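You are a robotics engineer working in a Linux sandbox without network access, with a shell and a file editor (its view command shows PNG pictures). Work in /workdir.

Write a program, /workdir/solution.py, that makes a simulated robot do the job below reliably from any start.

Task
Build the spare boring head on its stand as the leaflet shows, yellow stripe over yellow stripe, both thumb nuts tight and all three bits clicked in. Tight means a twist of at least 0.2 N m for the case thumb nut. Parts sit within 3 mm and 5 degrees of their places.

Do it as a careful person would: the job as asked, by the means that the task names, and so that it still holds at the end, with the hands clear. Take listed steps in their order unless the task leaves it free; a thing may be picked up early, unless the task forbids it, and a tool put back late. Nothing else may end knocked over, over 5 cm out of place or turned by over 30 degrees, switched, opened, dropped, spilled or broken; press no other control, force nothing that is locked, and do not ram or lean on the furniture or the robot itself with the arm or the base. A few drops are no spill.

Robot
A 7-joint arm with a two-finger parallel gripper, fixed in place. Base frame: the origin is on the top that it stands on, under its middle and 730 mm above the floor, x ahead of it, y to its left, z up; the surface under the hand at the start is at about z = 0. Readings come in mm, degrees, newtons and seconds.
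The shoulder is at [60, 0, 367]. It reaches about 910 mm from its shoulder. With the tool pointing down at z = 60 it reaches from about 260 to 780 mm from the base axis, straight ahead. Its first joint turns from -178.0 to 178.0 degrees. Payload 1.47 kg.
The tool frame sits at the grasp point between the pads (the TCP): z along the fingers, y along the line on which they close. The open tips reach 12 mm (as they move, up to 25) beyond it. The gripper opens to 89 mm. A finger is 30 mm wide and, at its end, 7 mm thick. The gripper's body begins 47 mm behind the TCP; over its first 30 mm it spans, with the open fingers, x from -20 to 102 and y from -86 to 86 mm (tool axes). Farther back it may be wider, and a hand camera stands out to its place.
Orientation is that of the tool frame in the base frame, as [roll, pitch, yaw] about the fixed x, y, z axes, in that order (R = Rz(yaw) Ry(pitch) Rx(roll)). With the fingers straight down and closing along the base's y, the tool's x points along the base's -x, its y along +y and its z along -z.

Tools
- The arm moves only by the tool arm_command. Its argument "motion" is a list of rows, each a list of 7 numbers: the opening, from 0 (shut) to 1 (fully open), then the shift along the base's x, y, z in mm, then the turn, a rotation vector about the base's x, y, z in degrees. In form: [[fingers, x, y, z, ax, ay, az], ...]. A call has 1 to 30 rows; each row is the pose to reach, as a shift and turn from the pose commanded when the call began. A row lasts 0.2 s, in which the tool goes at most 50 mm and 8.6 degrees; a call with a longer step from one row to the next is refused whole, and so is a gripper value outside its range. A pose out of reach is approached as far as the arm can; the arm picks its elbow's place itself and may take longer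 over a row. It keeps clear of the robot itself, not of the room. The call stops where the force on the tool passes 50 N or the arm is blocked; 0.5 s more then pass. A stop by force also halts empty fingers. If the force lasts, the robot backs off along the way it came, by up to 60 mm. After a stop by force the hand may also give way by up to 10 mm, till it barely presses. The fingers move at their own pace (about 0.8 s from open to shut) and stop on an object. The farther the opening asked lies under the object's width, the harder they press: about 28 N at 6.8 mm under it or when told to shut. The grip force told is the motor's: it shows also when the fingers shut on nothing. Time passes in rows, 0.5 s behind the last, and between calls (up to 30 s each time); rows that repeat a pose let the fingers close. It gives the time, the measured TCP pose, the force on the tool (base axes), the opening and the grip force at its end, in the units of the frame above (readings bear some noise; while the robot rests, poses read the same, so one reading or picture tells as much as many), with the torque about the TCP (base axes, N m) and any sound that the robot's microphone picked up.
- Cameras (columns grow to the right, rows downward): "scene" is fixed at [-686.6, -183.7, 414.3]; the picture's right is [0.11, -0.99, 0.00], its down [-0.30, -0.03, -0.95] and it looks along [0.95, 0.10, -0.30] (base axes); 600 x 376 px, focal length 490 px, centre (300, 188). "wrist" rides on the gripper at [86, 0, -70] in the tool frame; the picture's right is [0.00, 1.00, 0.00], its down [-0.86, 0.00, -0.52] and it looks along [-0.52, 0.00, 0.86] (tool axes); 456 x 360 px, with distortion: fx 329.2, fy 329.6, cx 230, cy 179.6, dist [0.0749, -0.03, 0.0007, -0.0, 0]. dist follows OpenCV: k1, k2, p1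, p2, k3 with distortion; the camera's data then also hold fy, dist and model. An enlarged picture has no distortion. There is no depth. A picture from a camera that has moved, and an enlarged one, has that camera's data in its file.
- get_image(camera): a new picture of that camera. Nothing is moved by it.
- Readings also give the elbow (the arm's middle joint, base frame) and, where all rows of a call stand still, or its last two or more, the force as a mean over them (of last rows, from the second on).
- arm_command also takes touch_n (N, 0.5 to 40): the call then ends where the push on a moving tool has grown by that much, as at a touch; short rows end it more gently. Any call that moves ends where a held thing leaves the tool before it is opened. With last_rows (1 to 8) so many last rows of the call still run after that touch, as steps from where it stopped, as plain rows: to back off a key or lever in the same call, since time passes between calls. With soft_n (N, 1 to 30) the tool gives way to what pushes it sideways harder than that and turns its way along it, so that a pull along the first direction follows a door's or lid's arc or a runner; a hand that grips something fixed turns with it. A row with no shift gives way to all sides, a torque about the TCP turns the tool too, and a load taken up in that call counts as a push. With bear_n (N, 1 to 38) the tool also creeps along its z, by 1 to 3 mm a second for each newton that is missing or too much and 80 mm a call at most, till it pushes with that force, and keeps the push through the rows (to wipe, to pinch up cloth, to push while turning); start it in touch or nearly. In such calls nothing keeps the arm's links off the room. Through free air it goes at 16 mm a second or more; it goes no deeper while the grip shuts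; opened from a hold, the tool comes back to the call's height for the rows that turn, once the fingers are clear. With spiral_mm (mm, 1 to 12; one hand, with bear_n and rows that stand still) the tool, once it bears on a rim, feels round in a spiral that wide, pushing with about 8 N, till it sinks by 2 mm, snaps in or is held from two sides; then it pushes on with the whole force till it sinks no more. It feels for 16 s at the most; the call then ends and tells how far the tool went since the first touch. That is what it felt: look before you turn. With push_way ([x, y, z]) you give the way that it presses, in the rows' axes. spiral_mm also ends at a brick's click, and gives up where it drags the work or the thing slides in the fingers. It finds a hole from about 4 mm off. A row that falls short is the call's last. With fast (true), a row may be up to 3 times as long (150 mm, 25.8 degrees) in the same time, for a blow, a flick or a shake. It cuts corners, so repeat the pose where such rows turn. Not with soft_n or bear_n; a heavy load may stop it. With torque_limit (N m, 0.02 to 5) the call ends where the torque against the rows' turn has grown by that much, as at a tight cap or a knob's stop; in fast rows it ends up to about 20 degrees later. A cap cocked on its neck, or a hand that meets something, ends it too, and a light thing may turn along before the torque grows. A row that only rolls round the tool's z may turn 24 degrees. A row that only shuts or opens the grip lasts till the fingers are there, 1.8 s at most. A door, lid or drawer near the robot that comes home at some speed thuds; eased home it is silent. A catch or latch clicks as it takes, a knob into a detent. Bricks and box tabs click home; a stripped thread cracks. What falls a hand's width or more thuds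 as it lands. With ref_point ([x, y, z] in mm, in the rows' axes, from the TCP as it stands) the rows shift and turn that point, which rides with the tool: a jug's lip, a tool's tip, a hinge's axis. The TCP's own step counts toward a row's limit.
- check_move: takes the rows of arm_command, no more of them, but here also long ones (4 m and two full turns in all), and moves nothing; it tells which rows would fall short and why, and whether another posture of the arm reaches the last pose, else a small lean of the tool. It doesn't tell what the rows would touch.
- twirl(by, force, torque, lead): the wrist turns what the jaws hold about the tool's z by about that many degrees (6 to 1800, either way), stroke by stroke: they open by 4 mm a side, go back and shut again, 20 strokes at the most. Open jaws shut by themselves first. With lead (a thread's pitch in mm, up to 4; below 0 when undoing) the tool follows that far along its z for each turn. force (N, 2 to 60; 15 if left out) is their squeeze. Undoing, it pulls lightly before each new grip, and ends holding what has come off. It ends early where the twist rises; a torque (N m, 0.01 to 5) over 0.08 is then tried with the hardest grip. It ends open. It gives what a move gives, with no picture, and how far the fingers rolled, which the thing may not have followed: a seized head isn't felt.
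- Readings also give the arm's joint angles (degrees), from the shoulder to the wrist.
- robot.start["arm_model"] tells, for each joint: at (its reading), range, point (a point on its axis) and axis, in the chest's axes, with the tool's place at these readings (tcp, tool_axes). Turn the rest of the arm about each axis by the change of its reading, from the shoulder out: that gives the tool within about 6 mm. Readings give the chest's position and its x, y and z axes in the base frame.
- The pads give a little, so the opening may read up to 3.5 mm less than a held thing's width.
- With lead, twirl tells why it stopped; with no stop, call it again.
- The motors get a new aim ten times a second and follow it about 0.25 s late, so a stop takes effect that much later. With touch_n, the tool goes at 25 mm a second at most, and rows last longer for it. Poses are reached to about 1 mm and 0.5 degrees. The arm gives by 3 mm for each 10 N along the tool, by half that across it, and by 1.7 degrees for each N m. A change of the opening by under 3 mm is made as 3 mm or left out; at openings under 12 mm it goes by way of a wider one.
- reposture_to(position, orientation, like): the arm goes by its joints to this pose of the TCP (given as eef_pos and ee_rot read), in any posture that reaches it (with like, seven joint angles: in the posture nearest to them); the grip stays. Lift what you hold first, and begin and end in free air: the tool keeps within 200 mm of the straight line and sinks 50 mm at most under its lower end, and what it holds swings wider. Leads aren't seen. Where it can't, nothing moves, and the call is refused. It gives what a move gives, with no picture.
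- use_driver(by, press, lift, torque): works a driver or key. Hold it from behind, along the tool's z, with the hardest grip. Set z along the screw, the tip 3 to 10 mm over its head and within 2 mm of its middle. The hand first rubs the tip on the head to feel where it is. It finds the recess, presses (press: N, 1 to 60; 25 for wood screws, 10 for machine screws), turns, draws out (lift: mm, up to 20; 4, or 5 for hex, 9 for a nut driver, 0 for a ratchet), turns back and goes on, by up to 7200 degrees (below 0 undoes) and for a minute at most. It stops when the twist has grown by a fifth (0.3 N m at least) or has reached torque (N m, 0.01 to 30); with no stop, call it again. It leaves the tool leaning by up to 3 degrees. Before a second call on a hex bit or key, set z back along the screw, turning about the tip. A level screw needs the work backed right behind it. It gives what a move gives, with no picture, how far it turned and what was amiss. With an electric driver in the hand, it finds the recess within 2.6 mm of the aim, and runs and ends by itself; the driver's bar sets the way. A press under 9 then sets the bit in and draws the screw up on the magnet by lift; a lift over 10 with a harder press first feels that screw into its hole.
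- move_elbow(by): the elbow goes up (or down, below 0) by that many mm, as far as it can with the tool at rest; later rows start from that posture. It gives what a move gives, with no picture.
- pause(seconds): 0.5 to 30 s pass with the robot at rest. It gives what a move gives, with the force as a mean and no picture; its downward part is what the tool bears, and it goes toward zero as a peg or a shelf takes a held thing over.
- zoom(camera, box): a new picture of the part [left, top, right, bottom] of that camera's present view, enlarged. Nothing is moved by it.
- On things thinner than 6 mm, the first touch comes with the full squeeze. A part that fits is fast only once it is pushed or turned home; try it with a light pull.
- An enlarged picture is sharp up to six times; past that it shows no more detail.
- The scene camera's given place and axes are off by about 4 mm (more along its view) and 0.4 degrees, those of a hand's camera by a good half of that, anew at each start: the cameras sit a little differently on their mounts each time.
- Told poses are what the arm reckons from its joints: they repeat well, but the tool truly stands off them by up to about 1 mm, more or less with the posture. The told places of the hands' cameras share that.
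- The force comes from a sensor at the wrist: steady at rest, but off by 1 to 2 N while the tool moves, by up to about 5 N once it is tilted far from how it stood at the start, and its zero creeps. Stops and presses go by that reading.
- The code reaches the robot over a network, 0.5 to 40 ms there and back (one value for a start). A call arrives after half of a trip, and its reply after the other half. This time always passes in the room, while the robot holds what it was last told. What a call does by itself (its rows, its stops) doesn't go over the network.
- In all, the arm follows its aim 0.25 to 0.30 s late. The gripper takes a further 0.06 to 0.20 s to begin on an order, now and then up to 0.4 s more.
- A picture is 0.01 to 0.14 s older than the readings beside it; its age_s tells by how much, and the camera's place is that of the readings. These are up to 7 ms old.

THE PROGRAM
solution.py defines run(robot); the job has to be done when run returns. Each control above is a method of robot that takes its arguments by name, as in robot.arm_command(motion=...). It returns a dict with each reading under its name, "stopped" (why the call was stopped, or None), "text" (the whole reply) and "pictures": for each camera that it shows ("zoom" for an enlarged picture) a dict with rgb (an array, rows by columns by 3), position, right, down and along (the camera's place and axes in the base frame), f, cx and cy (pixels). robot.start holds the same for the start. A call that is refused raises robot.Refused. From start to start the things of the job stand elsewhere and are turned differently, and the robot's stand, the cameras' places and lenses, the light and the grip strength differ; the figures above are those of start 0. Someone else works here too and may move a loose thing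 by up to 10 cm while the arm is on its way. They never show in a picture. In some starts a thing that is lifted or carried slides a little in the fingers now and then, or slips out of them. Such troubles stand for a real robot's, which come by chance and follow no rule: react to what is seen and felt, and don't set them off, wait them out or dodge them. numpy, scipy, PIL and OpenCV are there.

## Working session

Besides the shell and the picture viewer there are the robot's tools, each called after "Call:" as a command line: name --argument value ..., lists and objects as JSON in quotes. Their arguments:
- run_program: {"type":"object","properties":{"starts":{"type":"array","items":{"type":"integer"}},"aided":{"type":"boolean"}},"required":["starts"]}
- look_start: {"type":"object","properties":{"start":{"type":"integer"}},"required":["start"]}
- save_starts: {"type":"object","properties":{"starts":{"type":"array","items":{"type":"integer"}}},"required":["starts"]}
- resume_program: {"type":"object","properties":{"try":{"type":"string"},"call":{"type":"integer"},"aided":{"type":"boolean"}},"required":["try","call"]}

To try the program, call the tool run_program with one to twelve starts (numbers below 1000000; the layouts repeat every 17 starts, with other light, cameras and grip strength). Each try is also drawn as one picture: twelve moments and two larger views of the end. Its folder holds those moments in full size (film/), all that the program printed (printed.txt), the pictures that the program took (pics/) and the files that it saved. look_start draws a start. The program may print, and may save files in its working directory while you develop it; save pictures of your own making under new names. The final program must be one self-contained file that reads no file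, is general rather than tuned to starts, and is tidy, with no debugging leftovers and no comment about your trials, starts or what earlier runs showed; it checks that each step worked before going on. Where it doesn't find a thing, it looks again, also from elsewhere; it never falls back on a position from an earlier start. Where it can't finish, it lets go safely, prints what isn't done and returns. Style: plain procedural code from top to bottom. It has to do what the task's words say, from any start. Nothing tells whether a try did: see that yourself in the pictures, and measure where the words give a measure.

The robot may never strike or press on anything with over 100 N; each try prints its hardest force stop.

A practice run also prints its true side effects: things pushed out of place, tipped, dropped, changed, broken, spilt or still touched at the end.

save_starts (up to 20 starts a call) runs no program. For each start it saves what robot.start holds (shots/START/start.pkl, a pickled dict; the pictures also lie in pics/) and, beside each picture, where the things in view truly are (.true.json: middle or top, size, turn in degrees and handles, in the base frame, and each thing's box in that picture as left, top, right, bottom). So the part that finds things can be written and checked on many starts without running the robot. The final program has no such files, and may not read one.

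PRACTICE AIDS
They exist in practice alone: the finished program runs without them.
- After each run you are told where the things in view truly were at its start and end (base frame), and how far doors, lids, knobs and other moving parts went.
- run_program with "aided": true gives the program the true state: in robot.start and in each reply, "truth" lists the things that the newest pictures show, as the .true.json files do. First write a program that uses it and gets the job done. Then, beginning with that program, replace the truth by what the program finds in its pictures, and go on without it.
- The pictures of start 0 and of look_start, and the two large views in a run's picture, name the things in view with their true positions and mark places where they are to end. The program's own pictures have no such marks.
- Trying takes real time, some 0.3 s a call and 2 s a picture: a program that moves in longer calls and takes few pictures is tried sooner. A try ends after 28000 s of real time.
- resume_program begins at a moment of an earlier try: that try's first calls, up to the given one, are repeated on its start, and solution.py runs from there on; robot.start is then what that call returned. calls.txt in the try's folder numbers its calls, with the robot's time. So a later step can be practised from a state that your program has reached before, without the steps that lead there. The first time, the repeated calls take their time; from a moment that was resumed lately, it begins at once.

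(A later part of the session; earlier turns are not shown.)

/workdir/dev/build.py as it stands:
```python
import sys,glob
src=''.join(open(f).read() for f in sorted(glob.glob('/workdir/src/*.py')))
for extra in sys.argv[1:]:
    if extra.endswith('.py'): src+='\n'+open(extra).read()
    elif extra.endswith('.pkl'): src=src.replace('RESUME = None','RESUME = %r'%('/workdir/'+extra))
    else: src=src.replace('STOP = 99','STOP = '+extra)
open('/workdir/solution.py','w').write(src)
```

```bash
cd /workdir && cat src/b_models.py
```

```text
# ---------------------------------------------------------------- the things of the job
# A turned part is given from its lower end up: "outside" and "bore" are (height, radius) outlines,
# "rims" the circles that show in a picture, "paint" its coloured stretch (colour, from, to, radius),
# "rests" the tilts at which it lies on a top.

def spindle_shape(journal, colour):
    gear, top = journal + 11.0, journal + 45.0
    return dict(outside=[(0, 2.6), (1.4, 4), (journal, 4), (journal, 12.6), (gear, 12.6), (gear, 7.5), (top - 1, 7.5),
                         (top, 6.5)],
                bore=[(0, 0), (top - 18, 0), (top - 18, 5.1), (top, 5.1)],
                rims=[(1.4, 4), (gear, 7.5), (top - 1, 7.5), (top - 0.4, 5.1)], teeth=[(journal, 12.2), (gear, 12.2)],
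                paint=(colour, journal, gear, 10.0), sunk={"spindle holder": 28.0 - journal}, rests=[0.0, 97.5, 90.0 - np.degrees(np.arctan(8 / journal))],
                count=1 if colour == "black" else 2)


SHAPES = {
    "pin": dict(outside=[(0, 2.5), (1.5, 4), (26.5, 4), (28, 2.5)], bore=[(0, 0), (28, 0)],
                rims=[(0, 2.5), (1.5, 4), (26.5, 4), (28, 2.5)], paint=("steel", 2, 26, 2.0), rests=[0.0, 90.0],
                count=2),
    "bush": dict(outside=[(0, 5.6), (0.8, 6.4), (9, 6.4), (9, 9.5), (17.6, 9.5), (18, 9.1)],
                 bore=[(0, 4.2), (18, 4.2)],
                 rims=[(0.8, 6.4), (0.6, 4.2), (9, 9.5), (17.7, 9.5), (17.3, 4.2)], paint=("bronze", 9, 18, 7.5),
                 rests=[0.0, 180.0, 90.0, 71.0], count=3),
    "drive spindle": spindle_shape(23.0, "black"),
    "side spindle": spindle_shape(14.0, "cream"),
    "bearing": dict(outside=[(0, 10), (0.5, 10.5), (11.5, 10.5), (12, 10)], bore=[(0, 7.7), (12, 7.7)],
                    rims=[(0.5, 10.5), (0.8, 7.7), (12, 10), (12, 8.65)], paint=("red", 12, 12, 9.3),
                    rests=[0.0, 180.0, 90.0], count=3),
    "nut": dict(outside=[(0, 8), (5, 8), (5, 12.9), (18, 12.9)], bore=[(0, 4.2), (18, 4.2)],
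                rims=[(0.3, 8), (0.6, 4.2), (5, 12.8), (17.8, 12.8), (17.3, 4.2)], paint=("brass", 5, 18, 10.5),
                rests=[0.0, 180.0, 90.0], count=2),
    "drill": dict(outside=[(0, 4), (1, 5), (32, 5), (32, 3.5), (53, 3.5), (53, 4), (55, 4), (55, 1), (58, 0.1)],
                  bore=[(0, 0), (58, 0)], rims=[(1, 5), (20, 5), (32, 5), (53, 4), (55, 4)],
                  paint=("orange", 21, 50, 3.5), sunk={"bit holder": 5.0}, rests=[0.0, 90.0], count=2),
    "cup bit": dict(outside=[(0, 4), (1, 5), (45, 5), (45, 17.5), (54, 17.5), (54, 2), (58, 0.1)],
                    bore=[(0, 0), (58, 0)], rims=[(1, 5), (22, 5), (45, 17.5), (54, 17.5)], paint=("black", 24, 54, 4.5), sunk={"bit holder": 5.0},
                    rests=[74.5, 165.0], whole=0.85, count=1),
}
BITS, PUSH_FITS = ("drill", "cup bit"), ("pin", "bush")
for shape in SHAPES.values():
    shape["outside"], shape["bore"] = np.array(shape["outside"], float), np.array(shape["bore"], float)
    shape["length"] = shape["outside"][-1, 0]
    shape["lies"] = min(shape["rests"], key=lambda tilt: abs(tilt - 92))

# The stand's frame: origin on the bench under its middle, x along its block, y towards the yellow stripe.
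BLOCK_TOP, CASE_TOP, STUD_TOP = 56.0, 96.0, 111.0
BORES = [(0.0, -3.0), (24.0, 3.0), (-24.0, 3.0)]
DOWELS = [(50.0, -12.0), (-50.0, 12.0)]
STUDS = [(68.0, 0.0), (-68.0, 0.0)]

# Flat-topped things: length, width, height of the top, and holes in it (x, y, radius).
SLABS = {
    "stand": (160.0, 48.0, BLOCK_TOP, [(x, y, 6.55) for x, y in BORES] + [(x, y, 4.1) for x, y in DOWELS]),
    "case": (160.0, 48.0, 40.0, [(x, y, 8.0) for x, y in BORES] + [(x, y, 4.5) for x, y in STUDS]),
    "spindle holder": (225.0, 100.0, 28.0, []),
    "bit holder": (160.0, 50.0, 22.0, []),
}
LEAFLET_WIDTH, LEAFLET_LENGTH, LEAFLET_LEAN = 420.0, 297.0, 27.0
BENCH = (1012.0, 820.0)


def thing(kind, pos, rot):
    return dict(kind=kind, pos=np.array(pos, float), rot=np.array(rot, float))


def along(part, height):
    return part["pos"] + height * part["rot"][:, 2]


def middle(item):
    if item["kind"] in SHAPES:
        return along(item, SHAPES[item["kind"]]["length"] / 2)
    return along(item, SLABS[item["kind"]][2] if item["kind"] in SLABS else 0.0)


def at(item, x, y, z):
    return item["pos"] + item["rot"] @ np.array([x, y, z], float)


def underside(item):
    """The height of a thing's lowest point."""
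    heights, radii = SHAPES[item["kind"]]["outside"].T if item["kind"] in SHAPES else (0.0, 0.0)
    axis = item["rot"][:, 2]
    return item["pos"][2] + np.min(heights * axis[2] - radii * np.hypot(*axis[:2]))


def resting(kind, tilt, yaw, spot):
    """A part that rests with its middle over a spot, its axis tilted towards yaw."""
    rot = about_z(yaw) @ turn([0.0, tilt, 0.0])
    item = thing(kind, spot - rot[:, 2] * SHAPES[kind]["length"] / 2, rot)
    item["pos"][2] += spot[2] - underside(item)
    return item


def flipped(part):
    return dict(part, pos=along(part, SHAPES[part["kind"]]["length"]), rot=part["rot"] @ turn([180.0, 0.0, 0.0]))


def ring(radius, height, count, x=0.0, y=0.0):
    """Points and tangents of a level circle."""
    a = np.linspace(0, 2 * np.pi, count, endpoint=False)
    c, s = np.cos(a), np.sin(a)
    return np.c_[x + radius * c, y + radius * s, np.full(count, height)], np.c_[-s, c, 0 * a]


def stretch(a, b, count):
    """Points and tangents of a straight edge."""
    a, b = np.array(a, float), np.array(b, float)
    return a + (np.arange(count)[:, None] + 0.5) / count * (b - a), np.tile(unit(b - a), (count, 1))


def flanks(radius, low, high, eye, spacing, x=0.0, y=0.0):
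    """The two outlines of an upright cylinder as seen from eye."""
    away = np.hypot(eye[0] - x, eye[1] - y)
    if away <= radius:
        return []
    count = max(2, int((high - low) / spacing))
    sides = np.arctan2(eye[1] - y, eye[0] - x) + np.array([1, -1]) * np.arccos(radius / away)
    feet = np.c_[x + radius * np.cos(sides), y + radius * np.sin(sides)]
    return [stretch([*foot, low], [*foot, high], count) for foot in feet]


def unhidden(shape, points, eye):
    """Which points of a turned part its own body does not hide from eye."""
    depths = np.r_[np.arange(0.7, 8, 0.9), np.arange(8, 50, 2.5)]
    rays = points[:, None] + unit(eye - points)[:, None] * depths[:, None]
    h, r = rays[..., 2], np.hypot(rays[..., 0], rays[..., 1])
    inside = (h > 0.15) & (h < shape["length"] - 0.15)
    inside &= r < np.interp(h, *shape["outside"].T) - 0.25
    inside &= r > np.interp(h, *shape["bore"].T) + 0.25 * (np.interp(h, *shape["bore"].T) > 0)
    return ~inside.any(axis=1)


def edges_of(item, eye, spacing=1.0, coarse=False):
    """Points and tangents, in the base frame, of the edges that a thing shows to a camera at eye."""
    eye = item["rot"].T @ (eye - item["pos"])
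    if item["kind"] in SHAPES:
        shape = SHAPES[item["kind"]]
        rims = shape["rims"] + (shape.get("teeth", []) if coarse else [])
        lines = [ring(r, h, max(8, int(6.3 * r / spacing))) for h, r in rims]
        for (low, r), (high, r_above) in zip(shape["outside"][:-1], shape["outside"][1:]):
            if r == r_above and high - low > 3 and (r not in (3.5, 12.6) or coarse and r == 12.6):
                lines += flanks(r, low + 0.5, high - 0.5, eye, spacing)
    elif item["kind"] in SLABS:
        length, width, top, holes = SLABS[item["kind"]]
        x, y = length / 2, width / 2
        lines = [ring(r, top, int(6.3 * r / spacing), hx, hy) for hx, hy, r in holes]
        for s in (-1, 1):
            lines += [stretch([6 - x, s * y, top], [x - 6, s * y, top], int(length / spacing / 3)),
                      stretch([s * x, 6 - y, top], [s * x, y - 6, top], int(width / spacing / 3))]
        if item["kind"] == "stand":
            for sx, sy in STUDS:
                lines += flanks(4.0, BLOCK_TOP + 2, BLOCK_TOP + 30, eye, 2 * spacing, sx, sy)
    else:
        x, lean = LEAFLET_WIDTH / 2, np.radians(LEAFLET_LEAN)
        y, z = -LEAFLET_LENGTH * np.sin(lean), LEAFLET_LENGTH * np.cos(lean)
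        lines = [stretch([-x, 0, 0], [x, 0, 0], 60)] + [stretch([s, 0, 0], [s, y / 2, z / 2], 20) for s in (-x, x)]
    points, tangents = (np.vstack(part) for part in zip(*lines))
    if item["kind"] in SHAPES:
        shown = unhidden(shape, points, eye)
        points, tangents = points[shown], tangents[shown]
    return item["pos"] + points @ item["rot"].T, tangents @ item["rot"].T


# ---------------------------------------------------------------- solids, for keeping clear of things

def box(centre, rot, half):
    return dict(centre=np.array(centre, float), rot=rot, half=np.array(half, float), round=False)


def rod(centre, rot, radius, half_length):
    return dict(centre=np.array(centre, float), rot=rot, half=np.array([radius, radius, half_length]), round=True)


def solids_of(item):
    kind, rot = item["kind"], item["rot"]
    if kind in SHAPES:
        outside = SHAPES[kind]["outside"]
        return [rod(along(item, (low + high) / 2), rot, r, (high - low) / 2 + (r < 8) * 1.2 + 0.3)
                for (low, r), (high, r_above) in zip(outside[:-1], outside[1:]) if r == r_above and high - low > 1]
    if kind == "stand":
        solids = [box(at(item, 0, 0, 5), rot, [100, 60, 5]), rod(at(item, 0, 0, 22), rot, 43, 13),
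                  box(at(item, 0, 0, 45), rot, [80, 24, 11])]
        solids += [rod(at(item, x, y, 12), rot, 7, 2.5) for x in (-87, 87) for y in (-47, 47)]
        return solids + [rod(at(item, x, y, (BLOCK_TOP + STUD_TOP) / 2), rot, 4, (STUD_TOP - BLOCK_TOP) / 2)
                         for x, y in STUDS]
    if kind in SLABS:
        length, width, top, _ = SLABS[kind]
        return [box(at(item, 0, 0, top / 2), rot, [length / 2, width / 2, top / 2])]
    board = rot @ turn([LEAFLET_LEAN, 0, 0])
    return [box(item["pos"] + board @ [0, -3, LEAFLET_LENGTH / 2], board, [LEAFLET_WIDTH / 2 + 2, 6, LEAFLET_LENGTH / 2]),
            box(at(item, 0, -135, 65), rot, [LEAFLET_WIDTH / 2, 60, 65])]


BENCH_TOP = box([0, 0, -500], np.eye(3), [3000, 3000, 500])
ROBOT_PLATE = box([5, 35, 85], np.eye(3), [136, 176, 16])
ROBOT_COLUMN = rod([60, 0, 265], np.eye(3), 70, 165)
ROBOT_BODY = [ROBOT_PLATE, rod([0, 0, 35], np.eye(3), 115, 35), ROBOT_COLUMN,
              rod([-95, 165, 300], np.eye(3), 45, 200), rod([-95, 165, 900], np.eye(3), 22, 400)]


def gap_to(solid, points):
    """Distance from points to a solid, below zero inside it."""
    local = (points - solid["centre"]) @ solid["rot"]
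    if solid["round"]:
        out = np.stack([np.hypot(local[..., 0], local[..., 1]), np.abs(local[..., 2])], -1) - solid["half"][1:]
    else:
        out = np.abs(local) - solid["half"]
    return np.sqrt((np.maximum(out, 0) ** 2).sum(-1)) + np.minimum(out.max(-1), 0)


def hidden_by(solids, points, eye):
    """Which points lie in or behind one of the solids, as seen from eye."""
    hidden = np.zeros(points.shape[:-1], bool)
    for solid in solids:
        start = (eye - solid["centre"]) @ solid["rot"]
        way = (points - eye) @ solid["rot"] + 1e-9
        a, b = (-solid["half"] - start) / way, (solid["half"] - start) / way
        enter, leave = np.minimum(a, b).max(-1), np.maximum(a, b).min(-1)
        hit = (enter < leave) & (enter < 0.995) & (leave > 0)
        if solid["round"]:
            nearest = np.clip(-(way[..., :2] @ start[:2]) / np.sum(way[..., :2] ** 2, axis=-1), enter, np.minimum(leave, 0.995))
            hit &= np.linalg.norm(start[:2] + nearest[..., None] * way[..., :2], axis=-1) < solid["half"][0]
        hidden |= hit
    return hidden
```

```bash
cd /workdir && cat src/d_vision.py
```

```text
# ---------------------------------------------------------------- pictures

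LENS_PLACE = np.array([85.6, 0.0, -70.6])
LENS_AXES = np.array([[0.0, 1.0, 0.0], [-0.856, 0.0, -0.517], [-0.517, 0.0, 0.856]])


def fingertip(width):
    """How far the fingertips reach beyond the TCP at an opening."""
    return np.sqrt(55.0 ** 2 - (width / 2 - 9.0) ** 2) - 30.0


def camera_of(view):
    """Place and axes (right, down, along) of a view's camera, with the mount's error taken out."""
    error = W["mount error"]
    if view.get("error") is not error:
        view["error"], view["camera"] = error, (view["place"] + error[:3] @ view["axes"], turn(error[3:]) @ view["axes"])
    return view["camera"]


def project(view, points):
    place, axes = camera_of(view)
    local = (points - place) @ axes.T
    return local[..., :2] / np.maximum(local[..., 2:], 1.0) * view["f"] + view["centre"]


def on_level(view, pixels, height):
    """The points at a height that these pixels show."""
    place, axes = camera_of(view)
    rays = np.concatenate([(pixels - view["centre"]) / view["f"], np.ones_like(pixels[..., :1])], -1) @ axes
    return place + rays * ((height - place[2]) / np.minimum(rays[..., 2], -0.02))[..., None]


def sample(image, pixels, smooth=True):
    if not pixels.size:
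        return np.zeros(pixels.shape[:-1] + image.shape[2:], image.dtype)
    grid = np.asarray(pixels, np.float32).reshape(-1, pixels.shape[-2], 2)
    values = cv2.remap(image, grid, None, cv2.INTER_LINEAR if smooth else cv2.INTER_NEAREST)
    return values.reshape(pixels.shape[:-1] + image.shape[2:])


def shows(view, points):
    """Which points lie in a view's picture and not behind a finger."""
    return sample(view["open"], project(view, np.atleast_2d(points)), False) > 0


def make_view(rgb, picture, f, centre, width):
    axes = Rotation.from_matrix([picture["right"], picture["down"], picture["along"]]).as_matrix()
    view = dict(rgb=rgb, place=np.array(picture["position"], float), axes=axes, f=f, centre=np.array(centre) - 0.5)
    free = np.zeros(rgb.shape[:2], np.uint8)
    free[2:-2, 2:-2] = 1
    tip, half = fingertip(width), width / 2
    for side in (-1, 1):
        corners = [(x, side * y, z) for x in (-16, 16)
                   for y, z in ((half + 1.2, tip + 1), (half + 9, tip + 1), (half + 1.2, tip - 66), (half + 40, tip - 66))]
        local = (np.array(corners) - LENS_PLACE - W["mount error"][:3] @ LENS_AXES) @ LENS_AXES.T
        pixels = local[:, :2] / local[:, 2:] * f + view["centre"]
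        cv2.fillConvexPoly(free, cv2.convexHull(pixels.round().astype(np.int32)), 0)
    view["open"] = free
    return view


def join_tiles(pictures, width):
    """One sharp view out of enlarged pictures of the same moment."""
    f, centre, size = 658.0, np.array([448.0, 350.0]), (890, 704)
    grid = np.stack(np.meshgrid(np.arange(size[0]), np.arange(size[1])), -1) + 0.5 - centre
    total, weight = np.zeros((size[1], size[0], 3), np.float32), np.zeros((size[1], size[0]), np.float32)
    for tile in pictures:
        pixels = (grid * tile["f"] / f + [tile["cx"] - 0.5, tile["cy"] - 0.5]).astype(np.float32)
        margin = np.minimum(pixels, np.array(tile["rgb"].shape[1::-1]) - 1 - pixels).min(-1).clip(0, 30)
        total += margin[..., None] * cv2.remap(tile["rgb"], pixels, None, cv2.INTER_CUBIC)
        weight += margin
    view = make_view((total / np.maximum(weight, 1e-6)[..., None]).round().astype(np.uint8), pictures[0], f, centre, width)
    view["open"] &= cv2.erode((weight > 0).astype(np.uint8), np.ones((5, 5)))
    return view


def wide_view():
    boxes = [[x, y, x + 238, y + 188] for x in (0, 218) for y in (0, 172)]
    tiles = [W["robot"].zoom(camera="wrist", box=part)["pictures"]["zoom"] for part in boxes]
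    return join_tiles(tiles, W["now"]["grip_width"])


def close_view(point, radius):
    """An enlarged view of all that lies within radius of a point."""
    p, rot = measured_pose()
    local = LENS_AXES @ (rot.T @ (point - p) - LENS_PLACE)
    centre = local[:2] / max(local[2], 1.0) * 335.0 + [230.0, 180.0]
    half = np.clip(335.0 * radius / max(local[2], 1.0), 30.0, 170.0) * np.array([456.0 / 360.0, 1.0])
    centre = np.clip(centre, half, [456.0, 360.0] - half)
    tile = W["robot"].zoom(camera="wrist", box=np.r_[centre - half, centre + half].round().tolist())["pictures"]["zoom"]
    return make_view(tile["rgb"], tile, tile["f"], [tile["cx"], tile["cy"]], W["now"]["grip_width"])


def coarser(view, point):
    """The view with pixels about 0.6 mm wide at a point, unless they are wider already."""
    scale = pixel_size(view, point) / 0.6
    if scale > 0.6:
        return view
    if "coarse" not in view:
        rgb, free = (cv2.resize(view[key], None, fx=scale, fy=scale, interpolation=cv2.INTER_AREA) for key in ("rgb", "open"))
        view["coarse"] = dict(rgb=rgb, open=free, place=view["place"], axes=view["axes"], f=view["f"] * scale,
                              centre=(view["centre"] + 0.5) * scale - 0.5)
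    return view["coarse"]


def tints(rgb):
    """Brightness, redness and yellowness on a log scale, the last two against the bench's colour."""
    r, g, b = np.moveaxis(np.log(np.asarray(rgb, np.float32) + 6.0), -1, 0)
    return (r + g + b) / 3, r - g - W["bench tint"][0], g - b - W["bench tint"][1]


# ---------------------------------------------------------------- fitting models to edges

def softened(view):
    if "soft" not in view:
        view["soft"] = cv2.GaussianBlur(view["rgb"].astype(np.float32), (0, 0), 0.8)
    return view["soft"]


def find_edges(view, points, tangents, reach):
    """Looks across each model edge for the picture's edge: how far off it is (px), how strong, and the normals."""
    pixels = project(view, points)
    way = unit(project(view, points + 0.1 * tangents) - pixels)
    normals = way[:, ::-1] * [-1, 1]
    steps = np.arange(-np.ceil(2 * reach) - 3, np.ceil(2 * reach) + 4) * 0.5
    across = pixels[:, None] + steps[:, None] * normals[:, None]
    profile = sum(sample(softened(view), across + shift * way[:, None]) for shift in (-1.0, 0.0, 1.0)) / 3
    slope = np.linalg.norm(profile[:, 2:] - profile[:, :-2], axis=-1) / (np.linalg.norm(profile[:, 1:-1], axis=-1) + 60)
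    peaks = (slope[:, 1:-1] >= slope[:, :-2]) & (slope[:, 1:-1] > slope[:, 2:])
    merit = peaks * slope[:, 1:-1] / (slope[:, 1:-1] + 0.03) * np.exp(-0.7 * (steps[2:-2] / reach) ** 2)
    rows, best = np.arange(len(points)), merit.argmax(axis=1) + 1
    before, peak, after = (slope[rows, best + k] for k in (-1, 0, 1))
    offset = steps[best + 1] + 0.25 * (after - before) / np.maximum(2 * peak - before - after, 1e-9)
    strength = np.where(merit.max(axis=1) > 0, peak ** 2 / (peak ** 2 + 0.015 ** 2), 0.0)
    return np.clip(offset, -2 * reach, 2 * reach), strength, normals


def visible_edges(item, view, spacing, coarse=False):
    eye = camera_of(view)[0]
    points, tangents = edges_of(item, eye, spacing, coarse)
    keep = shows(view, points) & ~hidden_by(item.get("behind", []), points, eye)
    return points[keep], tangents[keep]


def pixel_size(view, point):
    return np.linalg.norm(point - view["place"]) / view["f"]


def fit(item, views, slack, reach, basis=np.eye(3), mount_slack=None):
    """Moves a thing onto its edges in the views. slack: how far it may be off, as three shifts and three
    turns about the basis axes; reach: how far to look at first, in mm. With mount_slack the camera's
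    mount is fitted too."""
    item = dict(item)
    slack = np.r_[slack, np.zeros(6) if mount_slack is None else mount_slack]
    gone = np.r_[np.zeros(6), W["mount error"]]
    free = slack > 0
    for share in (1.0, 1.0, 0.6, 0.35, 0.2, 0.1, 0.05):
        centre = middle(item)
        rows, misses, weights, scales = [], [], [], []
        for view in views:
            size = pixel_size(view, centre)
            points, tangents = visible_edges(item, view, max(0.7, 2 * size))
            if len(points) < 6:
                continue
            span = max(1.5, 0.3 / size, share * reach / size)
            offset, strength, normals = find_edges(view, points, tangents, span)
            place, axes = camera_of(view)
            local = (points - place) @ axes.T
            pull = np.c_[normals, -(normals * local[:, :2]).sum(1) / local[:, 2]] * view["f"] / local[:, 2:]
            world = pull @ axes
            rows.append(np.hstack([world @ basis, np.radians(np.cross(points - centre, world)) @ basis,
                                   -pull, np.radians(np.cross(local, pull))]))
            misses.append(offset)
            weights.append(strength / (1.0 + (0.15 / size) ** 2))
            scales.append(np.full(len(points), span / 2.5))
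        if not rows:
            break
        rows, misses, weights, scales = (np.concatenate(part) for part in (rows, misses, weights, scales))
        step = np.zeros(12)
        for _ in range(5):
            weight = 0.25 * weights / (1 + ((misses - rows @ step) / scales) ** 2) ** 1.5
            a, stiffness = rows[:, free], 1 / slack[free] ** 2
            step[free] = np.linalg.solve(a.T @ (a * weight[:, None]) + np.diag(stiffness),
                                         a.T @ (weight * misses) - stiffness * gone[free])
        spin = turn(basis @ step[3:6])
        item["pos"], item["rot"] = centre + basis @ step[:3] + spin @ (item["pos"] - centre), spin @ item["rot"]
        gone += step
        W["mount error"] = gone[6:].copy()
    item["match"] = match(item, views)
    return item


def edge_hits(item, view):
    """The points of a thing's edges in a view, their normals in the picture, and how well it shows each."""
    size = pixel_size(view, middle(item))
    points, tangents = visible_edges(item, view, max(0.7, 2 * size))
    if not len(points):
        return points, np.zeros((0, 2)), np.zeros(0)
    span = max(1.3, 0.45 / size)
    offset, strength, normals = find_edges(view, points, tangents, span)
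    return points, normals, strength * np.exp(-(offset / span) ** 2)


def match(item, views):
    """The share of a thing's edges that the views show where they should be."""
    hits = [hit for view in views for hit in edge_hits(item, view)[2].tolist()]
    return sum(hits) / max(len(hits), 25)


def edge_maps(view):
    """How clearly each pixel shows an edge that runs in each of eight directions, in percent above the clutter."""
    if "edges" not in view:
        soft = softened(view)
        level = 8 * (np.linalg.norm(soft, axis=-1, keepdims=True) + 60)
        gx, gy = cv2.Sobel(soft, -1, 1, 0) / level, cv2.Sobel(soft, -1, 0, 1) / level
        xx, xy, yy = (gx * gx).sum(-1), (gx * gy).sum(-1), (gy * gy).sum(-1)
        maps = []
        for c, s, _ in (heading(22.5 * k).tolist() for k in range(8)):
            energy = np.maximum(3 * (xx * s * s - 2 * xy * c * s + yy * c * c) - 2 * (xx + yy), 0)
            clear = energy / (energy + 0.014 ** 2)
            maps.append((100 * (clear - 0.6 * cv2.blur(clear, (17, 17))) * view["open"]).astype(np.int8))
        view["edges"] = np.array(maps)
    return view["edges"]


@functools.lru_cache(maxsize=None)
def level_grid(radius, step):
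    line = np.arange(-(radius // step), radius // step + 1) * step
    return np.stack(np.meshgrid(line, line, [0.0]), -1).reshape(-1, 3)


@functools.lru_cache(maxsize=None)
def sketch(kind, slant):
    return edges_of(thing(kind, [0, 0, 0], np.eye(3)), turn([0.0, slant, 0.0]) @ [0.0, 0.0, 450.0], 1.5, True)


def search(item, views, radius):
    """Slides a thing over its top, up to radius each way, to where the views show most of its edges."""
    shifts = level_grid(radius, 1.5)
    centre, total, count = middle(item), np.zeros(len(shifts)), 0
    for view in (coarser(view, centre) for view in views):
        eye = camera_of(view)[0]
        if item["kind"] in SHAPES:
            local = unit((eye - item["pos"]) @ item["rot"])
            rot = item["rot"] @ about_z(bearing_of(local))
            points, tangents = sketch(item["kind"], 3 * round(np.degrees(np.arccos(local[2])) / 3))
            points, tangents = item["pos"] + points @ rot.T, tangents @ rot.T
        else:
            points, tangents = edges_of(item, eye, 1.5)
        pixels = project(view, points)
        keep = (sample(view["open"], pixels, False) > 0) & ~hidden_by(item.get("behind", []), points, eye)
        ways = np.round(bearing_of(project(view, points + tangents) - pixels) / 22.5).astype(int) % 8
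        maps, stride = edge_maps(view), [1, view["open"].shape[1]]
        moves = (project(view, centre + shifts) - project(view, centre)).round().astype(int) @ stride
        index = (ways * maps[0].size + pixels.round().astype(int) @ stride)[keep]
        total += maps.take(index[:, None] + moves, mode="clip").sum(axis=0)
        count += 0.8 * keep.sum() + 0.2 * len(keep)
    return dict(item, pos=item["pos"] + shifts[total.argmax()], match=total.max() / max(count, 1) / 100)
```

```bash
cd /workdir && cat src/i_parts.py; cat src/a_head.py
```

```text
# ---------------------------------------------------------------- finding the parts

COLOURS = {"bronze": lambda bright, red, yellow: (red > 0.29) & (red < 0.52) & (yellow > 0.4),
           "brass": lambda bright, red, yellow: (red > 0.08) & (red < 0.3) & (yellow > 0.55),
           "orange": lambda bright, red, yellow: (red > 0.46) & (yellow > 0.2),
           "red": lambda bright, red, yellow: (red > 0.17) & (yellow < 0.2),
           "black": lambda bright, red, yellow: (bright < -0.65) & (np.abs(red) < 0.2),
           "cream": lambda bright, red, yellow: (bright > -0.55) & (np.abs(red) < 0.15) & (yellow < 0.25),
           "steel": lambda bright, red, yellow: (np.abs(red) < 0.12) & (np.abs(yellow) < 0.2)}


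def colour_match(item, views):
    """How well the views show a part's colour where it should be, from 0 to 1."""
    shape = SHAPES[item["kind"]]
    colour, low, high, radius = shape["paint"]
    spots = np.vstack([ring(radius, height, 24)[0] for height in (low, high)]
                      + [ring(np.interp(height, *shape["outside"].T), height, 24)[0]
                         for height in np.linspace(low + 1, high - 1, 4) if high > low])
    right = []
    for view in views:
        eye = camera_of(view)[0]
        points = item["pos"] + spots[unhidden(shape, spots, (eye - item["pos"]) @ item["rot"])] @ item["rot"].T
        if len(points):
            nearby = np.array([[0, 0], [1, 1], [1, -1], [-1, 1], [-1, -1]]) * 0.7 / pixel_size(view, points[0])
            bright, red, yellow = tints(sample(view["rgb"], project(view, points) + nearby[:, None]))
            around = project(view, middle(item) + np.vstack([ring(r, 0.0, 20)[0] for r in (20, 26, 32)]))
            bright -= np.median(tints(sample(view["rgb"], np.clip(around, 0, np.array(view["open"].shape[::-1]) - 1)))[0])
            seen = shows(view, points) & ~hidden_by(item.get("behind", []), points, eye)
            right += list(COLOURS[colour](bright, red, yellow).any(axis=0)[seen])
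    return min(np.mean(right) / (0.3 if colour == "red" else 0.6), 1.0) if len(right) > 8 else 0.75


def pin_match(pin, views):
    """From 0 to 1, how well the views show what tells a pin from print and from the edges of other things: it is
    plain along its length, and unless it stands, both its flanks and both its ends show."""
    changes, found, total = [], np.full(4, 1.5), np.full(4, 3.0)
    for view in views:
        eye = camera_of(view)[0]
        facing = bearing_of((eye - pin["pos"]) @ pin["rot"])
        lines = [stretch(4 * heading(facing + a) + 3 * UP, 4 * heading(facing + a) + 24 * UP, 12)[0] for a in (-35, 0, 35)]
        lines = pin["pos"] + np.array(lines) @ pin["rot"].T
        seen = shows(view, lines) & ~hidden_by(pin.get("behind", []), lines, eye)
        changes += list(np.abs(np.diff(tints(sample(softened(view), project(view, lines)))[0]))[seen[:, 1:] & seen[:, :-1]])
        points, normals, hits = edge_hits(pin, view)
        way = unit(project(view, middle(pin)) - project(view, pin["pos"]))
        offsets = project(view, points) - project(view, middle(pin))
        sides = np.where(np.abs(normals @ way) > 0.7, offsets @ way > 0, 2 + (offsets @ [way[1], -way[0]] > 0))
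        found, total = found + np.bincount(sides, hits, 4), total + np.bincount(sides, minlength=4)
    plain = np.clip((0.11 - sum(changes) / max(len(changes), 1)) / 0.05, 0, 1)
    return plain * (1.0 if abs(pin["rot"][2, 2]) > 0.999 else min((found / total).min() / 0.42, 1.0))


def likeness(item, views):
    """How much a fitted part looks like its kind, apart from its edges, from 0 to 1."""
    return colour_match(item, views) * (pin_match(item, views) if item["kind"] == "pin" else 1.0)


def busy_spots(views, cells, least):
    """The cells round which the views show at least so many corners, each with its best views and the solids that may hide it."""
    solids, sizes, amounts = ROBOT_BODY + [solid for item in W["things"] for solid in solids_of(item)[:3]], [], []
    for view in (coarser(view, cells.mean(axis=0)) for view in views):
        seen = shows(view, cells) & ~hidden_by(solids, cells + 6 * UP, view["place"])
        sizes.append(np.where(seen, np.linalg.norm(cells - view["place"], axis=1) / view["f"], np.inf))
        ways = np.array([cv2.blur(np.clip(way / 20 - 1, 0, 1, dtype=np.float32), (41, 41)) for way in edge_maps(view)])
        corners = np.minimum(ways[:4], ways[4:]).max(axis=0)
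        amounts.append(sample(corners, project(view, cells)) - np.percentile(corners, 35))
    spots = []
    for cell, size, amount in zip(cells, np.transpose(sizes), np.transpose(amounts)):
        best = [k for k in np.argsort(size)[:4] if np.isfinite(size[k])]
        if len(best) >= min(len(views), 2) and np.median(amount[best]) > least:
            spots.append((cell, [views[k] for k in best], [solid for solid in solids if gap_to(solid, cell) < 45 + 55 * (solid["half"].max() > 20)]))
    return spots


def tops_under(spot, margin):
    """The heights of the tops on which a part within margin of a spot could rest, with what they belong to."""
    tops = [(0.0, "bench")]
    for item in W["things"]:
        for solid in solids_of(item)[:3:2] if item["kind"] in SLABS else []:
            gap = gap_to(dict(solid, half=solid["half"] * [1, 1, 100]), spot)
            if gap < margin:
                tops = (tops if gap > -margin else []) + [(solid["centre"][2] + solid["half"][2], item["kind"])]
    return tops


def guesses(kind, spot, tilts, yaw_step):
    """All the ways in which a part could rest at a spot with these tilts, and how odd each would be."""
    shape = SHAPES[kind]
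    for top, owner in tops_under(spot, 12.0):
        for tilt in tilts:
            odd = 0.06 * (top > 0) + 0.02 * (tilt > 0) + 0.04 * (tilt not in shape["rests"])
            for yaw in [0] if tilt % 180 == 0 else np.arange(0, 180 if (kind, tilt) == ("pin", 90) else 360, yaw_step):
                yield dict(resting(kind, tilt, yaw, np.r_[spot[:2], top]), odd=odd, sunk=False)
        if 0 in tilts and owner in shape.get("sunk", {}):
            yield dict(resting(kind, 0, 0, np.r_[spot[:2], shape["sunk"][owner]]), odd=0.0, sunk=True)


NUDGES = np.vstack([np.diag([9.0, 7.0, 1.7, 2.0]), np.diag([18.0, 14.0, 3.4, 0.0])[:3]])


def refit(item, views, rounds=0):
    """Fits a resting part: an upright one can only slide, any other can also turn and tip. As a gleam or a shadow can
    pass for an edge, that is tried anew for some rounds from poses near the best: turned, shifted or, given more
    than one view, tipped."""
    if abs(item["rot"][2, 2]) > 0.999:
        return fit(item, views, (4, 4, 0.3, 0, 0, 0), 2.0)
    slack = (4, 4, 1.5, 4, 4, 10)
    best = fit(item, views, slack, 2.0)
    for _ in range(rounds):
        tilt, yaw = angle_between(best["rot"][:, 2], UP), bearing_of(best["rot"][:, 2])
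        spot = np.r_[middle(best)[:2], underside(item)]
        poses = [resting(item["kind"], tilt + tip, yaw + twist, spot + about_z(yaw) @ [ahead, aside, 0.0])
                 for tip, twist, aside, ahead in [*NUDGES, *-NUDGES] if len(views) > 1 or not tip]
        other = max((fit({**item, **pose}, views, slack, 1.2) for pose in poses), key=lambda guess: guess["match"])
        if other["match"] < best["match"] + 0.03:
            break
        best = other
    return best


def has_room(item, but=None):
    """Whether the axis of a part keeps out of all the things that are known, but one."""
    spine = np.array([along(item, height) for height in np.linspace(4.0, SHAPES[item["kind"]]["length"] - 4.0, 9)])
    others = [other for other in W["things"] if other is not but and (other["kind"] in SHAPES or not item.get("sunk"))]
    return all(gap_to(solid, spine).min() > 2.0 for other in others for solid in solids_of(other)
               if np.linalg.norm(other["pos"] - item["pos"]) < 320)


def candidates_for(kind, spots, tilts):
    """The likeliest places of a kind of part, each fitted and with its match."""
    rough = [(search(dict(guess, behind=solids), views[:3], 12.0), views) for spot, views, solids in spots
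             for guess in guesses(kind, spot, tilts, 15 if len(spots) > 12 else 8)]
    rough = sorted(rough, key=lambda pair: pair[0]["odd"] - pair[0]["match"])[:900]
    rough = list(itertools.islice((pair for pair in rough if has_room(pair[0])), 120))
    rough = sorted(((item["match"] * colour_match(item, views), item, views) for item, views in rough),
                   key=lambda triple: triple[1]["odd"] - triple[0])
    found = []
    for score, item, views in rough:
        near = [np.linalg.norm(middle(item) - middle(other)) < 12 for other in found]
        if score > 0.14 and sum(near) < 4 and len(found) < (20 if kind == "pin" else 8) + 4 * missing(kind):
            item = refit(item, views, 3 * (len(found) < 6))
            score = (item["match"] + 1.3 * search(item, views, 1.5)["match"]) / 2 / SHAPES[kind].get("whole", 1.0)
            shown = np.mean([len(visible_edges(item, view, 1.0)[0]) / len(edges_of(item, view["place"])[0]) for view in views])
            let_downs = sum(np.linalg.norm(middle(item) - spot) < 15 for spot in W["tried in vain"])
            score *= likeness(item, views) * min(shown / 0.6, 1.0)
            found.append(dict(item, match=score - item["odd"] - 0.07 * min(let_downs, 2)))
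    return found


def missing(kind):
    return (SHAPES[kind]["count"] if kind in SHAPES else 1) - sum(item["kind"] == kind for item in W["things"])


def find_parts(views, cells, limits):
    """Adds to the known things those missing parts that the views show in the cells. It tries them upright, then
    lying, then leaning; limits are the matches that it is content with after each of these. Gives the places
    where a part that is still missing might be, the likeliest first."""
    candidates = []
    for stage, enough in zip(("upright", "lying", "leaning"), limits):
        kinds = [kind for kind in SHAPES if missing(kind)]
        least = -1.0 if len(cells) < 12 else 0.025 if stage == "lying" else 0.045
        spots = busy_spots(views, cells, least) if kinds and views and len(cells) else []
        for kind in kinds:
            tilts = [tilt for tilt in SHAPES[kind]["rests"] if (tilt % 180 == 0) == (stage == "upright")]
            candidates += candidates_for(kind, spots, [22.0, 45.0, 66.0] if stage == "leaning" else tilts)
        for item in sorted(candidates, key=lambda item: (0.25 - item["match"]) * len(sketch(item["kind"], 45)[0]) ** 0.3):
            if item["match"] > enough and missing(item["kind"]) and has_room(item):
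                W["things"].append(item)
    return [middle(item) for item in sorted(candidates, key=lambda item: -item["match"])
            if missing(item["kind"]) and has_room(item)]


def loose_parts():
    return [item for item in W["things"] if item["kind"] in SHAPES and "seat" not in item]


def forget(*items):
    W["things"] = [other for other in W["things"] if not any(other is item for item in items)]


def inspect(spot, first=True):
    """Looks closely at a spot for whatever part is missing, and once more at a poor find on its fringe. Tells whether
    it saw the spot."""
    views = close_looks(spot, 55.0)
    known = list(W["things"])
    find_parts(views, bench_cells(spot, 33.0), (0.7, 0.7, 0.42))
    for item in W["things"][len(known):]:
        item["sure"] = True
        if first and item["match"] < 0.56 and np.linalg.norm((middle(item) - spot)[:2]) > 22:
            forget(item)
            if not inspect(middle(item), False):
                W["things"].append(item)
    return bool(views)


def take_stock(views, cells, hunches):
    """Finds the missing parts in these views and takes a close look at each find that is not plain. While parts
    are missing after that, it looks at up to so many other likely places."""
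    for _ in range(6):
        places = find_parts(views, cells, (0.5, 0.42, 0.36))
        unsure = [item for item in loose_parts() if not item.get("sure") and (item["odd"] > 0 or item["match"] < 0.56)]
        for item in unsure:
            forget(item)
            if not inspect(middle(item)):
                W["things"].append(dict(item, sure=True))
            cells = cells[np.linalg.norm((cells - middle(item))[:, :2], axis=1) > 24]
        if not unsure:
            break
    for _ in range(hunches):
        if places and any(missing(kind) for kind in SHAPES):
            inspect(places[0])
            places = [place for place in places if np.linalg.norm(place - places[0]) > 25]
"""Builds the spare boring head on its stand, step by step as the leaflet shows.

Lengths are in mm, angles in degrees, forces in newtons, all in the base frame.
"""
import functools
import itertools
import re

import cv2
import numpy as np
from scipy import ndimage, optimize
from scipy.spatial.transform import Rotation

UP = np.array([0.0, 0.0, 1.0])

# What is known about the robot and the room during one run.
W = {}


# ---------------------------------------------------------------- small geometry

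def unit(v):
    v = np.asarray(v, float)
    return v / np.maximum(np.linalg.norm(v, axis=-1, keepdims=True), 1e-9)


def turn(vector):
    """Rotation matrix of a rotation vector in degrees."""
    return Rotation.from_rotvec(vector, degrees=True).as_matrix()


def turn_of(matrix):
    return Rotation.from_matrix(matrix).as_rotvec(degrees=True)


def about_z(angle):
    c, s, _ = heading(angle)
    return np.array([[c, -s, 0.0], [s, c, 0.0], [0.0, 0.0, 1.0]])


def heading(angle):
    return np.array([np.cos(np.radians(angle)), np.sin(np.radians(angle)), 0.0])


def bearing_of(v):
    return np.degrees(np.arctan2(v[..., 1], v[..., 0]))


def wrap(angle):
    return (angle + 180.0) % 360.0 - 180.0


def angle_between(a, b):
    return np.degrees(np.arccos(np.clip(np.sum(unit(a) * unit(b), axis=-1), -1.0, 1.0)))


def turn_onto(a, b):
    """The least rotation that takes one direction to another."""
    return turn(unit(np.cross(a, b)) * angle_between(a, b))


def pointing_down(yaw, tilt=0.0):
    """Tool axes with the fingers down and the camera towards yaw; tilt leans the fingers towards it."""
    return about_z(yaw) @ turn([180.0, 0.0, 0.0]) @ turn([0.0, tilt, 0.0])
```

```bash
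cd /workdir && cat src/k_run.py; python3 dev/build.py; python3 - <<'E'
import ast,re
s=open('solution.py').read()
t=ast.parse(s)
names=[n.name for n in t.body if isinstance(n,(ast.FunctionDef,ast.ClassDef))]
for n in t.body:
    if isinstance(n,ast.Assign):
        for x in ast.walk(n.targets[0]):
            if isinstance(x,ast.Name): names.append(x.id)
for n in names:
    c=len(re.findall(r'\b'+n+r'\b',s))
    if c<2: print('unused',n)
print([i+1 for i,l in enumerate(s.split('\n')) if l!=l.rstrip()])
print(max(len(l) for l in s.split('\n')), sum(len(l)>120 for l in s.split('\n')))
E
python3 -m pyflakes solution.py 2>&1 | head
```

```text
# ---------------------------------------------------------------- the whole job

def begin(robot):
    W.clear()
    W.update({"robot": robot, "now": robot.start, "heard": "", "free force": np.zeros(3), "shut": False, "held": None,
              "full width": robot.start["grip_width"], "mount error": np.zeros(6), "things": [], "walls": [],
              "balked": [], "tried in vain": []})
    W["aim"] = measured_pose()
    learn_arm(robot.start)


def learn_room():
    """Finds the stand, the leaflet and the walls. Tells whether the hand may now move about."""
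    azimuth = np.clip(bearing_of(measured_pose()[0] - COLUMN), -50, 50)
    views = []
    for _ in range(3):
        views += look_round(azimuth)
        W["stand"] = find_stand(views) if views else None
        leaflet = W["stand"] and find_leaflet(views)
        if leaflet:
            W["things"] = [W["stand"], leaflet]
            find_walls(views)
            find_slabs(views)
            return True
        azimuth -= np.copysign(20, azimuth)
    return False


def find_slabs(views, centre=COLUMN, radius=880.0):
    """Finds the holders and the case. One that is known is looked for anew only if it lies within a radius of the
    views' centre, and is given up only for a find that matches better."""
    for kind in ("spindle holder", "bit holder", "case"):
        known = [item for item in W["things"] if item["kind"] == kind]
        if not any("seat" in item or np.linalg.norm(item["pos"] - centre) > radius for item in known):
            finds = [slab for slab in [settle(item, views) for item in known] + [find_slab(kind, views)] if slab]
            slab = max(finds, key=lambda slab: slab["match"], default=None)
            if slab and slab["match"] > 0.45:
                forget(*known)
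                W["things"].append(slab)


def calibrate():
    """Looks at the stand from right above it, at two heights and with the hand turned four ways. That gives the
    camera's place on the hand, and the stand's place as the arm reckons it there."""
    stand, views = W["stand"], []
    azimuth = bearing_of(stand["pos"] - COLUMN)
    for height, rolls in ((270.0, (-135, -45, 45, 135)), (165.0, (135, 45, -45, -135))):
        views += [wide_view() for roll in rolls 
                  if travel(at(stand, 0, 0, height), pointing_down(azimuth + roll), at(stand, 0, 0, 100))]
    if len(views) > 2:
        stand.update(settle(stand, views, True))
    return len(views) > 2 and stand["match"] > 0.5


def learn_bench():
    cells = bench_cells()
    views = survey(cells)
    W["things"][1] = find_leaflet(views) or W["things"][1]
    find_walls(views)
    find_slabs(views)
    take_stock(views, bench_cells(), 4)


def plan_clearing(item, seat, least):
    """A move that takes a neighbour out of a part's way, if it is the neighbours that hinder; else None."""
    known, spot = W["things"], middle(item)
    near = [other for other in loose_parts() if other is not item and np.linalg.norm(middle(other) - spot) < 90]
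    forget(*near)
    helps = near and (plan_next_move(item, seat, least) or plan_shove(item, seat, least))
    W["things"] = known
    for other in sorted(near, key=lambda other: np.linalg.norm(middle(other) - spot)) if helps else []:
        standing = other["rot"][2, 2] > 0.99 and other["kind"] != "drill"
        plan = plan_move(other, bench_goals(other, 0.0 if standing else SHAPES[other["kind"]]["lies"]), LEANS, least)
        if plan:
            return plan
    return None


def next_plan(seat):
    """The best next move of a loose part of the seat's kind. Failing that, a part that is in the way is moved off,
    or the fingers go closer to things, or the part is shoved into the open."""
    parts = sorted(loose(seat["kind"]), key=lambda item: (item.get("troubles", 0), -round(item["rot"][2, 2], 1)))
    ways = [(plan_next_move, 1.2), (plan_clearing, 1.2), (plan_next_move, 0.0), (plan_clearing, 0.0), (plan_shove, 1.2),
            (plan_next_move, -1.5), (plan_clearing, -1.5), (plan_shove, 0.0)]
    for (planner, least), item in itertools.product(ways, parts):
        plan = planner(item, seat, least)
        if plan:
            return plan
    return None


def put_in(seat, goal):
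    """Brings the part that the hand holds over its seat as far home as the grip can, and lets go. A part that doesn't
    get past the rim stays in the hand."""
    if seat["kind"] == "nut":
        seat["tight"] = screw_down(seat)
    elif work_down(goal):
        if seat["kind"] in BITS:
            push(24.0, tool_height() - height_above(seat) - 3.0)
        relax()
        let_go(W["held width"] + 5.5)


def make_sure(seat):
    """Looks at what stands in a seat and presses it home. Tells whether the seat is done. A part that can't be got
    home counts as loose again, except for a nut that has taken the thread."""
    kind = seat["kind"]
    W["things"].append(seat)
    height = height_in_seat(seat) if kind == "nut" else click_in(seat) if kind in BITS else drive_home(seat)
    if kind == "nut" and height is not None and height < 8.0:
        seat["stuck"] = not seat.get("tight") or height > 3.0
        return not seat["stuck"]
    if height is not None and height < (1.0 if kind in BITS else 2.4):
        return True
    forget(seat)
    part = thing(kind, along(seat, height), seat["rot"]) if height is not None else kind in SHAPES and missing(kind) and askew_in(seat)
    if part:
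        W["things"].append(dict(part, sure=True, sunk=True, troubles=-9))
    else:
        look_for(kind, along(seat, seat["travel"]))
    return False


def fill(seat):
    """Fetches a part for a seat and fits it. Tells whether that worked."""
    kind, W["balked"] = seat["kind"], []
    if kind == "nut":
        allow_for_turning(seat)
    for _ in range(20):
        if seat.get("stuck") or not (loose(kind) or look_for(kind)):
            break
        plan = next_plan(seat)
        if not plan:
            if not (W["balked"] or look_for(kind)):
                break
            W["balked"] = []
        elif "way" in plan:
            shove(plan)
        elif take(plan):
            W["heard"] = ""
            if carry(plan):
                put_in(seat, plan["goal"]) if "seat" in plan["goal"] else set_down(plan)
            at_seat = "seat" in plan["goal"] and np.linalg.norm((measured_pose()[0] - seat["pos"])[:2]) < 60
            if W["held"] and (holding() or not at_seat):
                look_for(plan["item"]["kind"], put_aside(plan))
            elif W["held"]:
                let_go(W["held width"] + 5.5)
            if at_seat and make_sure(seat):
                return True
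    return False


# The leaflet's steps: the part, its places on the stand, the height of its lower end when it is home and when it
# first meets its seat, and how far above that end the fingertips have to stay.
STEPS = [("pin", DOWELS, 44.0, BLOCK_TOP, 13.0), ("bush", BORES, 47.0, BLOCK_TOP, 10.0),
         ("drive spindle", BORES[:1], 42.0, 65.0, 0.0), ("side spindle", BORES[1:], 51.0, 65.0, 0.0),
         ("bearing", BORES, 76.0, 110.0, 0.0), ("case", [(0.0, 0.0)], BLOCK_TOP, STUD_TOP, 0.0),
         ("nut", STUDS, CASE_TOP, STUD_TOP, 0.0), ("drill", BORES[1:], 91.0, 110.0, 21.0),
         ("cup bit", BORES[:1], 91.0, 110.0, 21.0)]


def all_seats():
    return [dict(thing(kind, at(W["stand"], x, y, z), W["stand"]["rot"]), seat=True, travel=mouth - z, drop=0.0, tips=tips)
            for kind, places, z, mouth, tips in STEPS for x, y in places]


def withdraw():
    p, rot = measured_pose()
    if p[2] < 260.0:
        travel(np.r_[p[:2], 280.0], pointing_down(bearing_of(rot[:, 0]))) or back_off(60.0)


def run(robot):
    begin(robot)
    if not (learn_room() and calibrate()):
        print("Not done: the stand and its leaflet were not found, so nothing was built.")
        return
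    learn_bench()
    seats = all_seats()
    while seats and fill(seats[0]):
        seats.pop(0)
    withdraw()
    print("Not done: " + ", ".join(seat["kind"] for seat in seats) if seats else "The boring head is built.")
unused on_level
[2130]
155 40
python3.13: No module named pyflakes
```

```bash
cd /workdir && grep -n "on_level" -r src dev/*.py | head; cp solution.py /tmp/before.py; awk 'length>124 {print FILENAME":"FNR": "$0}' src/*.py
```

```text
src/d_vision.py:28:def on_level(view, pixels, height):
src/b_models.py:14:                 paint=(colour, journal, gear, 10.0), sunk={"spindle holder": 28.0 - journal}, rests=[0.0, 97.5, 90.0 - np.degrees(np.arctan(8 / journal))],
src/b_models.py:38:                     bore=[(0, 0), (58, 0)], rims=[(1, 5), (22, 5), (45, 17.5), (54, 17.5)], paint=("black", 24, 54, 4.5), sunk={"bit holder": 5.0},
src/b_models.py:224:             nearest = np.clip(-(way[..., :2] @ start[:2]) / np.sum(way[..., :2] ** 2, axis=-1), enter, np.minimum(leave, 0.995))
src/d_vision.py:102:         rgb, free = (cv2.resize(view[key], None, fx=scale, fy=scale, interpolation=cv2.INTER_AREA) for key in ("rgb", "open"))
src/e_room.py:75:         return np.r_[np.ravel([project(view, centre) - pixel for view, pixel in zip(views, pixels)]), guess[2:] / MOUNT_SLACK]
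src/e_room.py:113:     leaflet = max((settle(thing("leaflet", pos, about_z(yaw)), views) for _, pos, yaw in places), key=lambda item: item["match"])
src/f_motion.py:182:     if np.linalg.norm(path - np.linspace(path[0], path[-1], 9), axis=1).max() > 140 or path[:, 2].min() < path[::8, 2].min() - 15:
src/g_grasp.py:80:     tips = np.outer(grips[:, 3], z) - np.outer(grips[:, 2], x) - 15 * np.abs(x) - (width_of(item["kind"], grips[0]) / 2 + 10) * np.abs(y)
src/g_grasp.py:259:             costs[rows[tool_gap(p[rows] + share * way + 1.5 * UP, rot[rows], finger_points(0.0), solids[:-1]) < least]] = np.inf
src/i_parts.py:61:     """The cells round which the views show at least so many corners, each with its best views and the solids that may hide it."""
src/i_parts.py:73:             spots.append((cell, [views[k] for k in best], [solid for solid in solids if gap_to(solid, cell) < 45 + 55 * (solid["half"].max() > 20)]))
src/i_parts.py:145:             shown = np.mean([len(visible_edges(item, view, 1.0)[0]) / len(edges_of(item, view["place"])[0]) for view in views])
src/j_hand.py:41:     scores = [guess["match"] * likeness(guess, views) * (np.linalg.norm(middle(guess) - middle(item)) < 5 or has_room(guess, item))
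src/j_hand.py:109:     clear = np.all([tool_gap(p + steps + height * UP, rots, held_balls(), [ROBOT_PLATE]) > 3 for height in (40, 60, 80)], axis=0)
src/j_hand.py:110:     room = np.min([tool_gap(p + share * steps + 22.0 * UP, rots, balls, obstacles()[:-1], 8.0) for share in (0.5, 1.0)], axis=0)
src/j_seat.py:117:         seen = max((fit(guess, views, slack, 1.0) for guess in guesses[:8 if tilts else 3]), key=lambda guess: guess["match"])
src/j_seat.py:244:         ended = stroke(min(seat["span"], 48.0), 4.0, torque_limit=0.32) if stops else stroke(seat["span"], torque_limit=0.15)
src/k_run.py:118:     part = thing(kind, along(seat, height), seat["rot"]) if height is not None else kind in SHAPES and missing(kind) and askew_in(seat)
```

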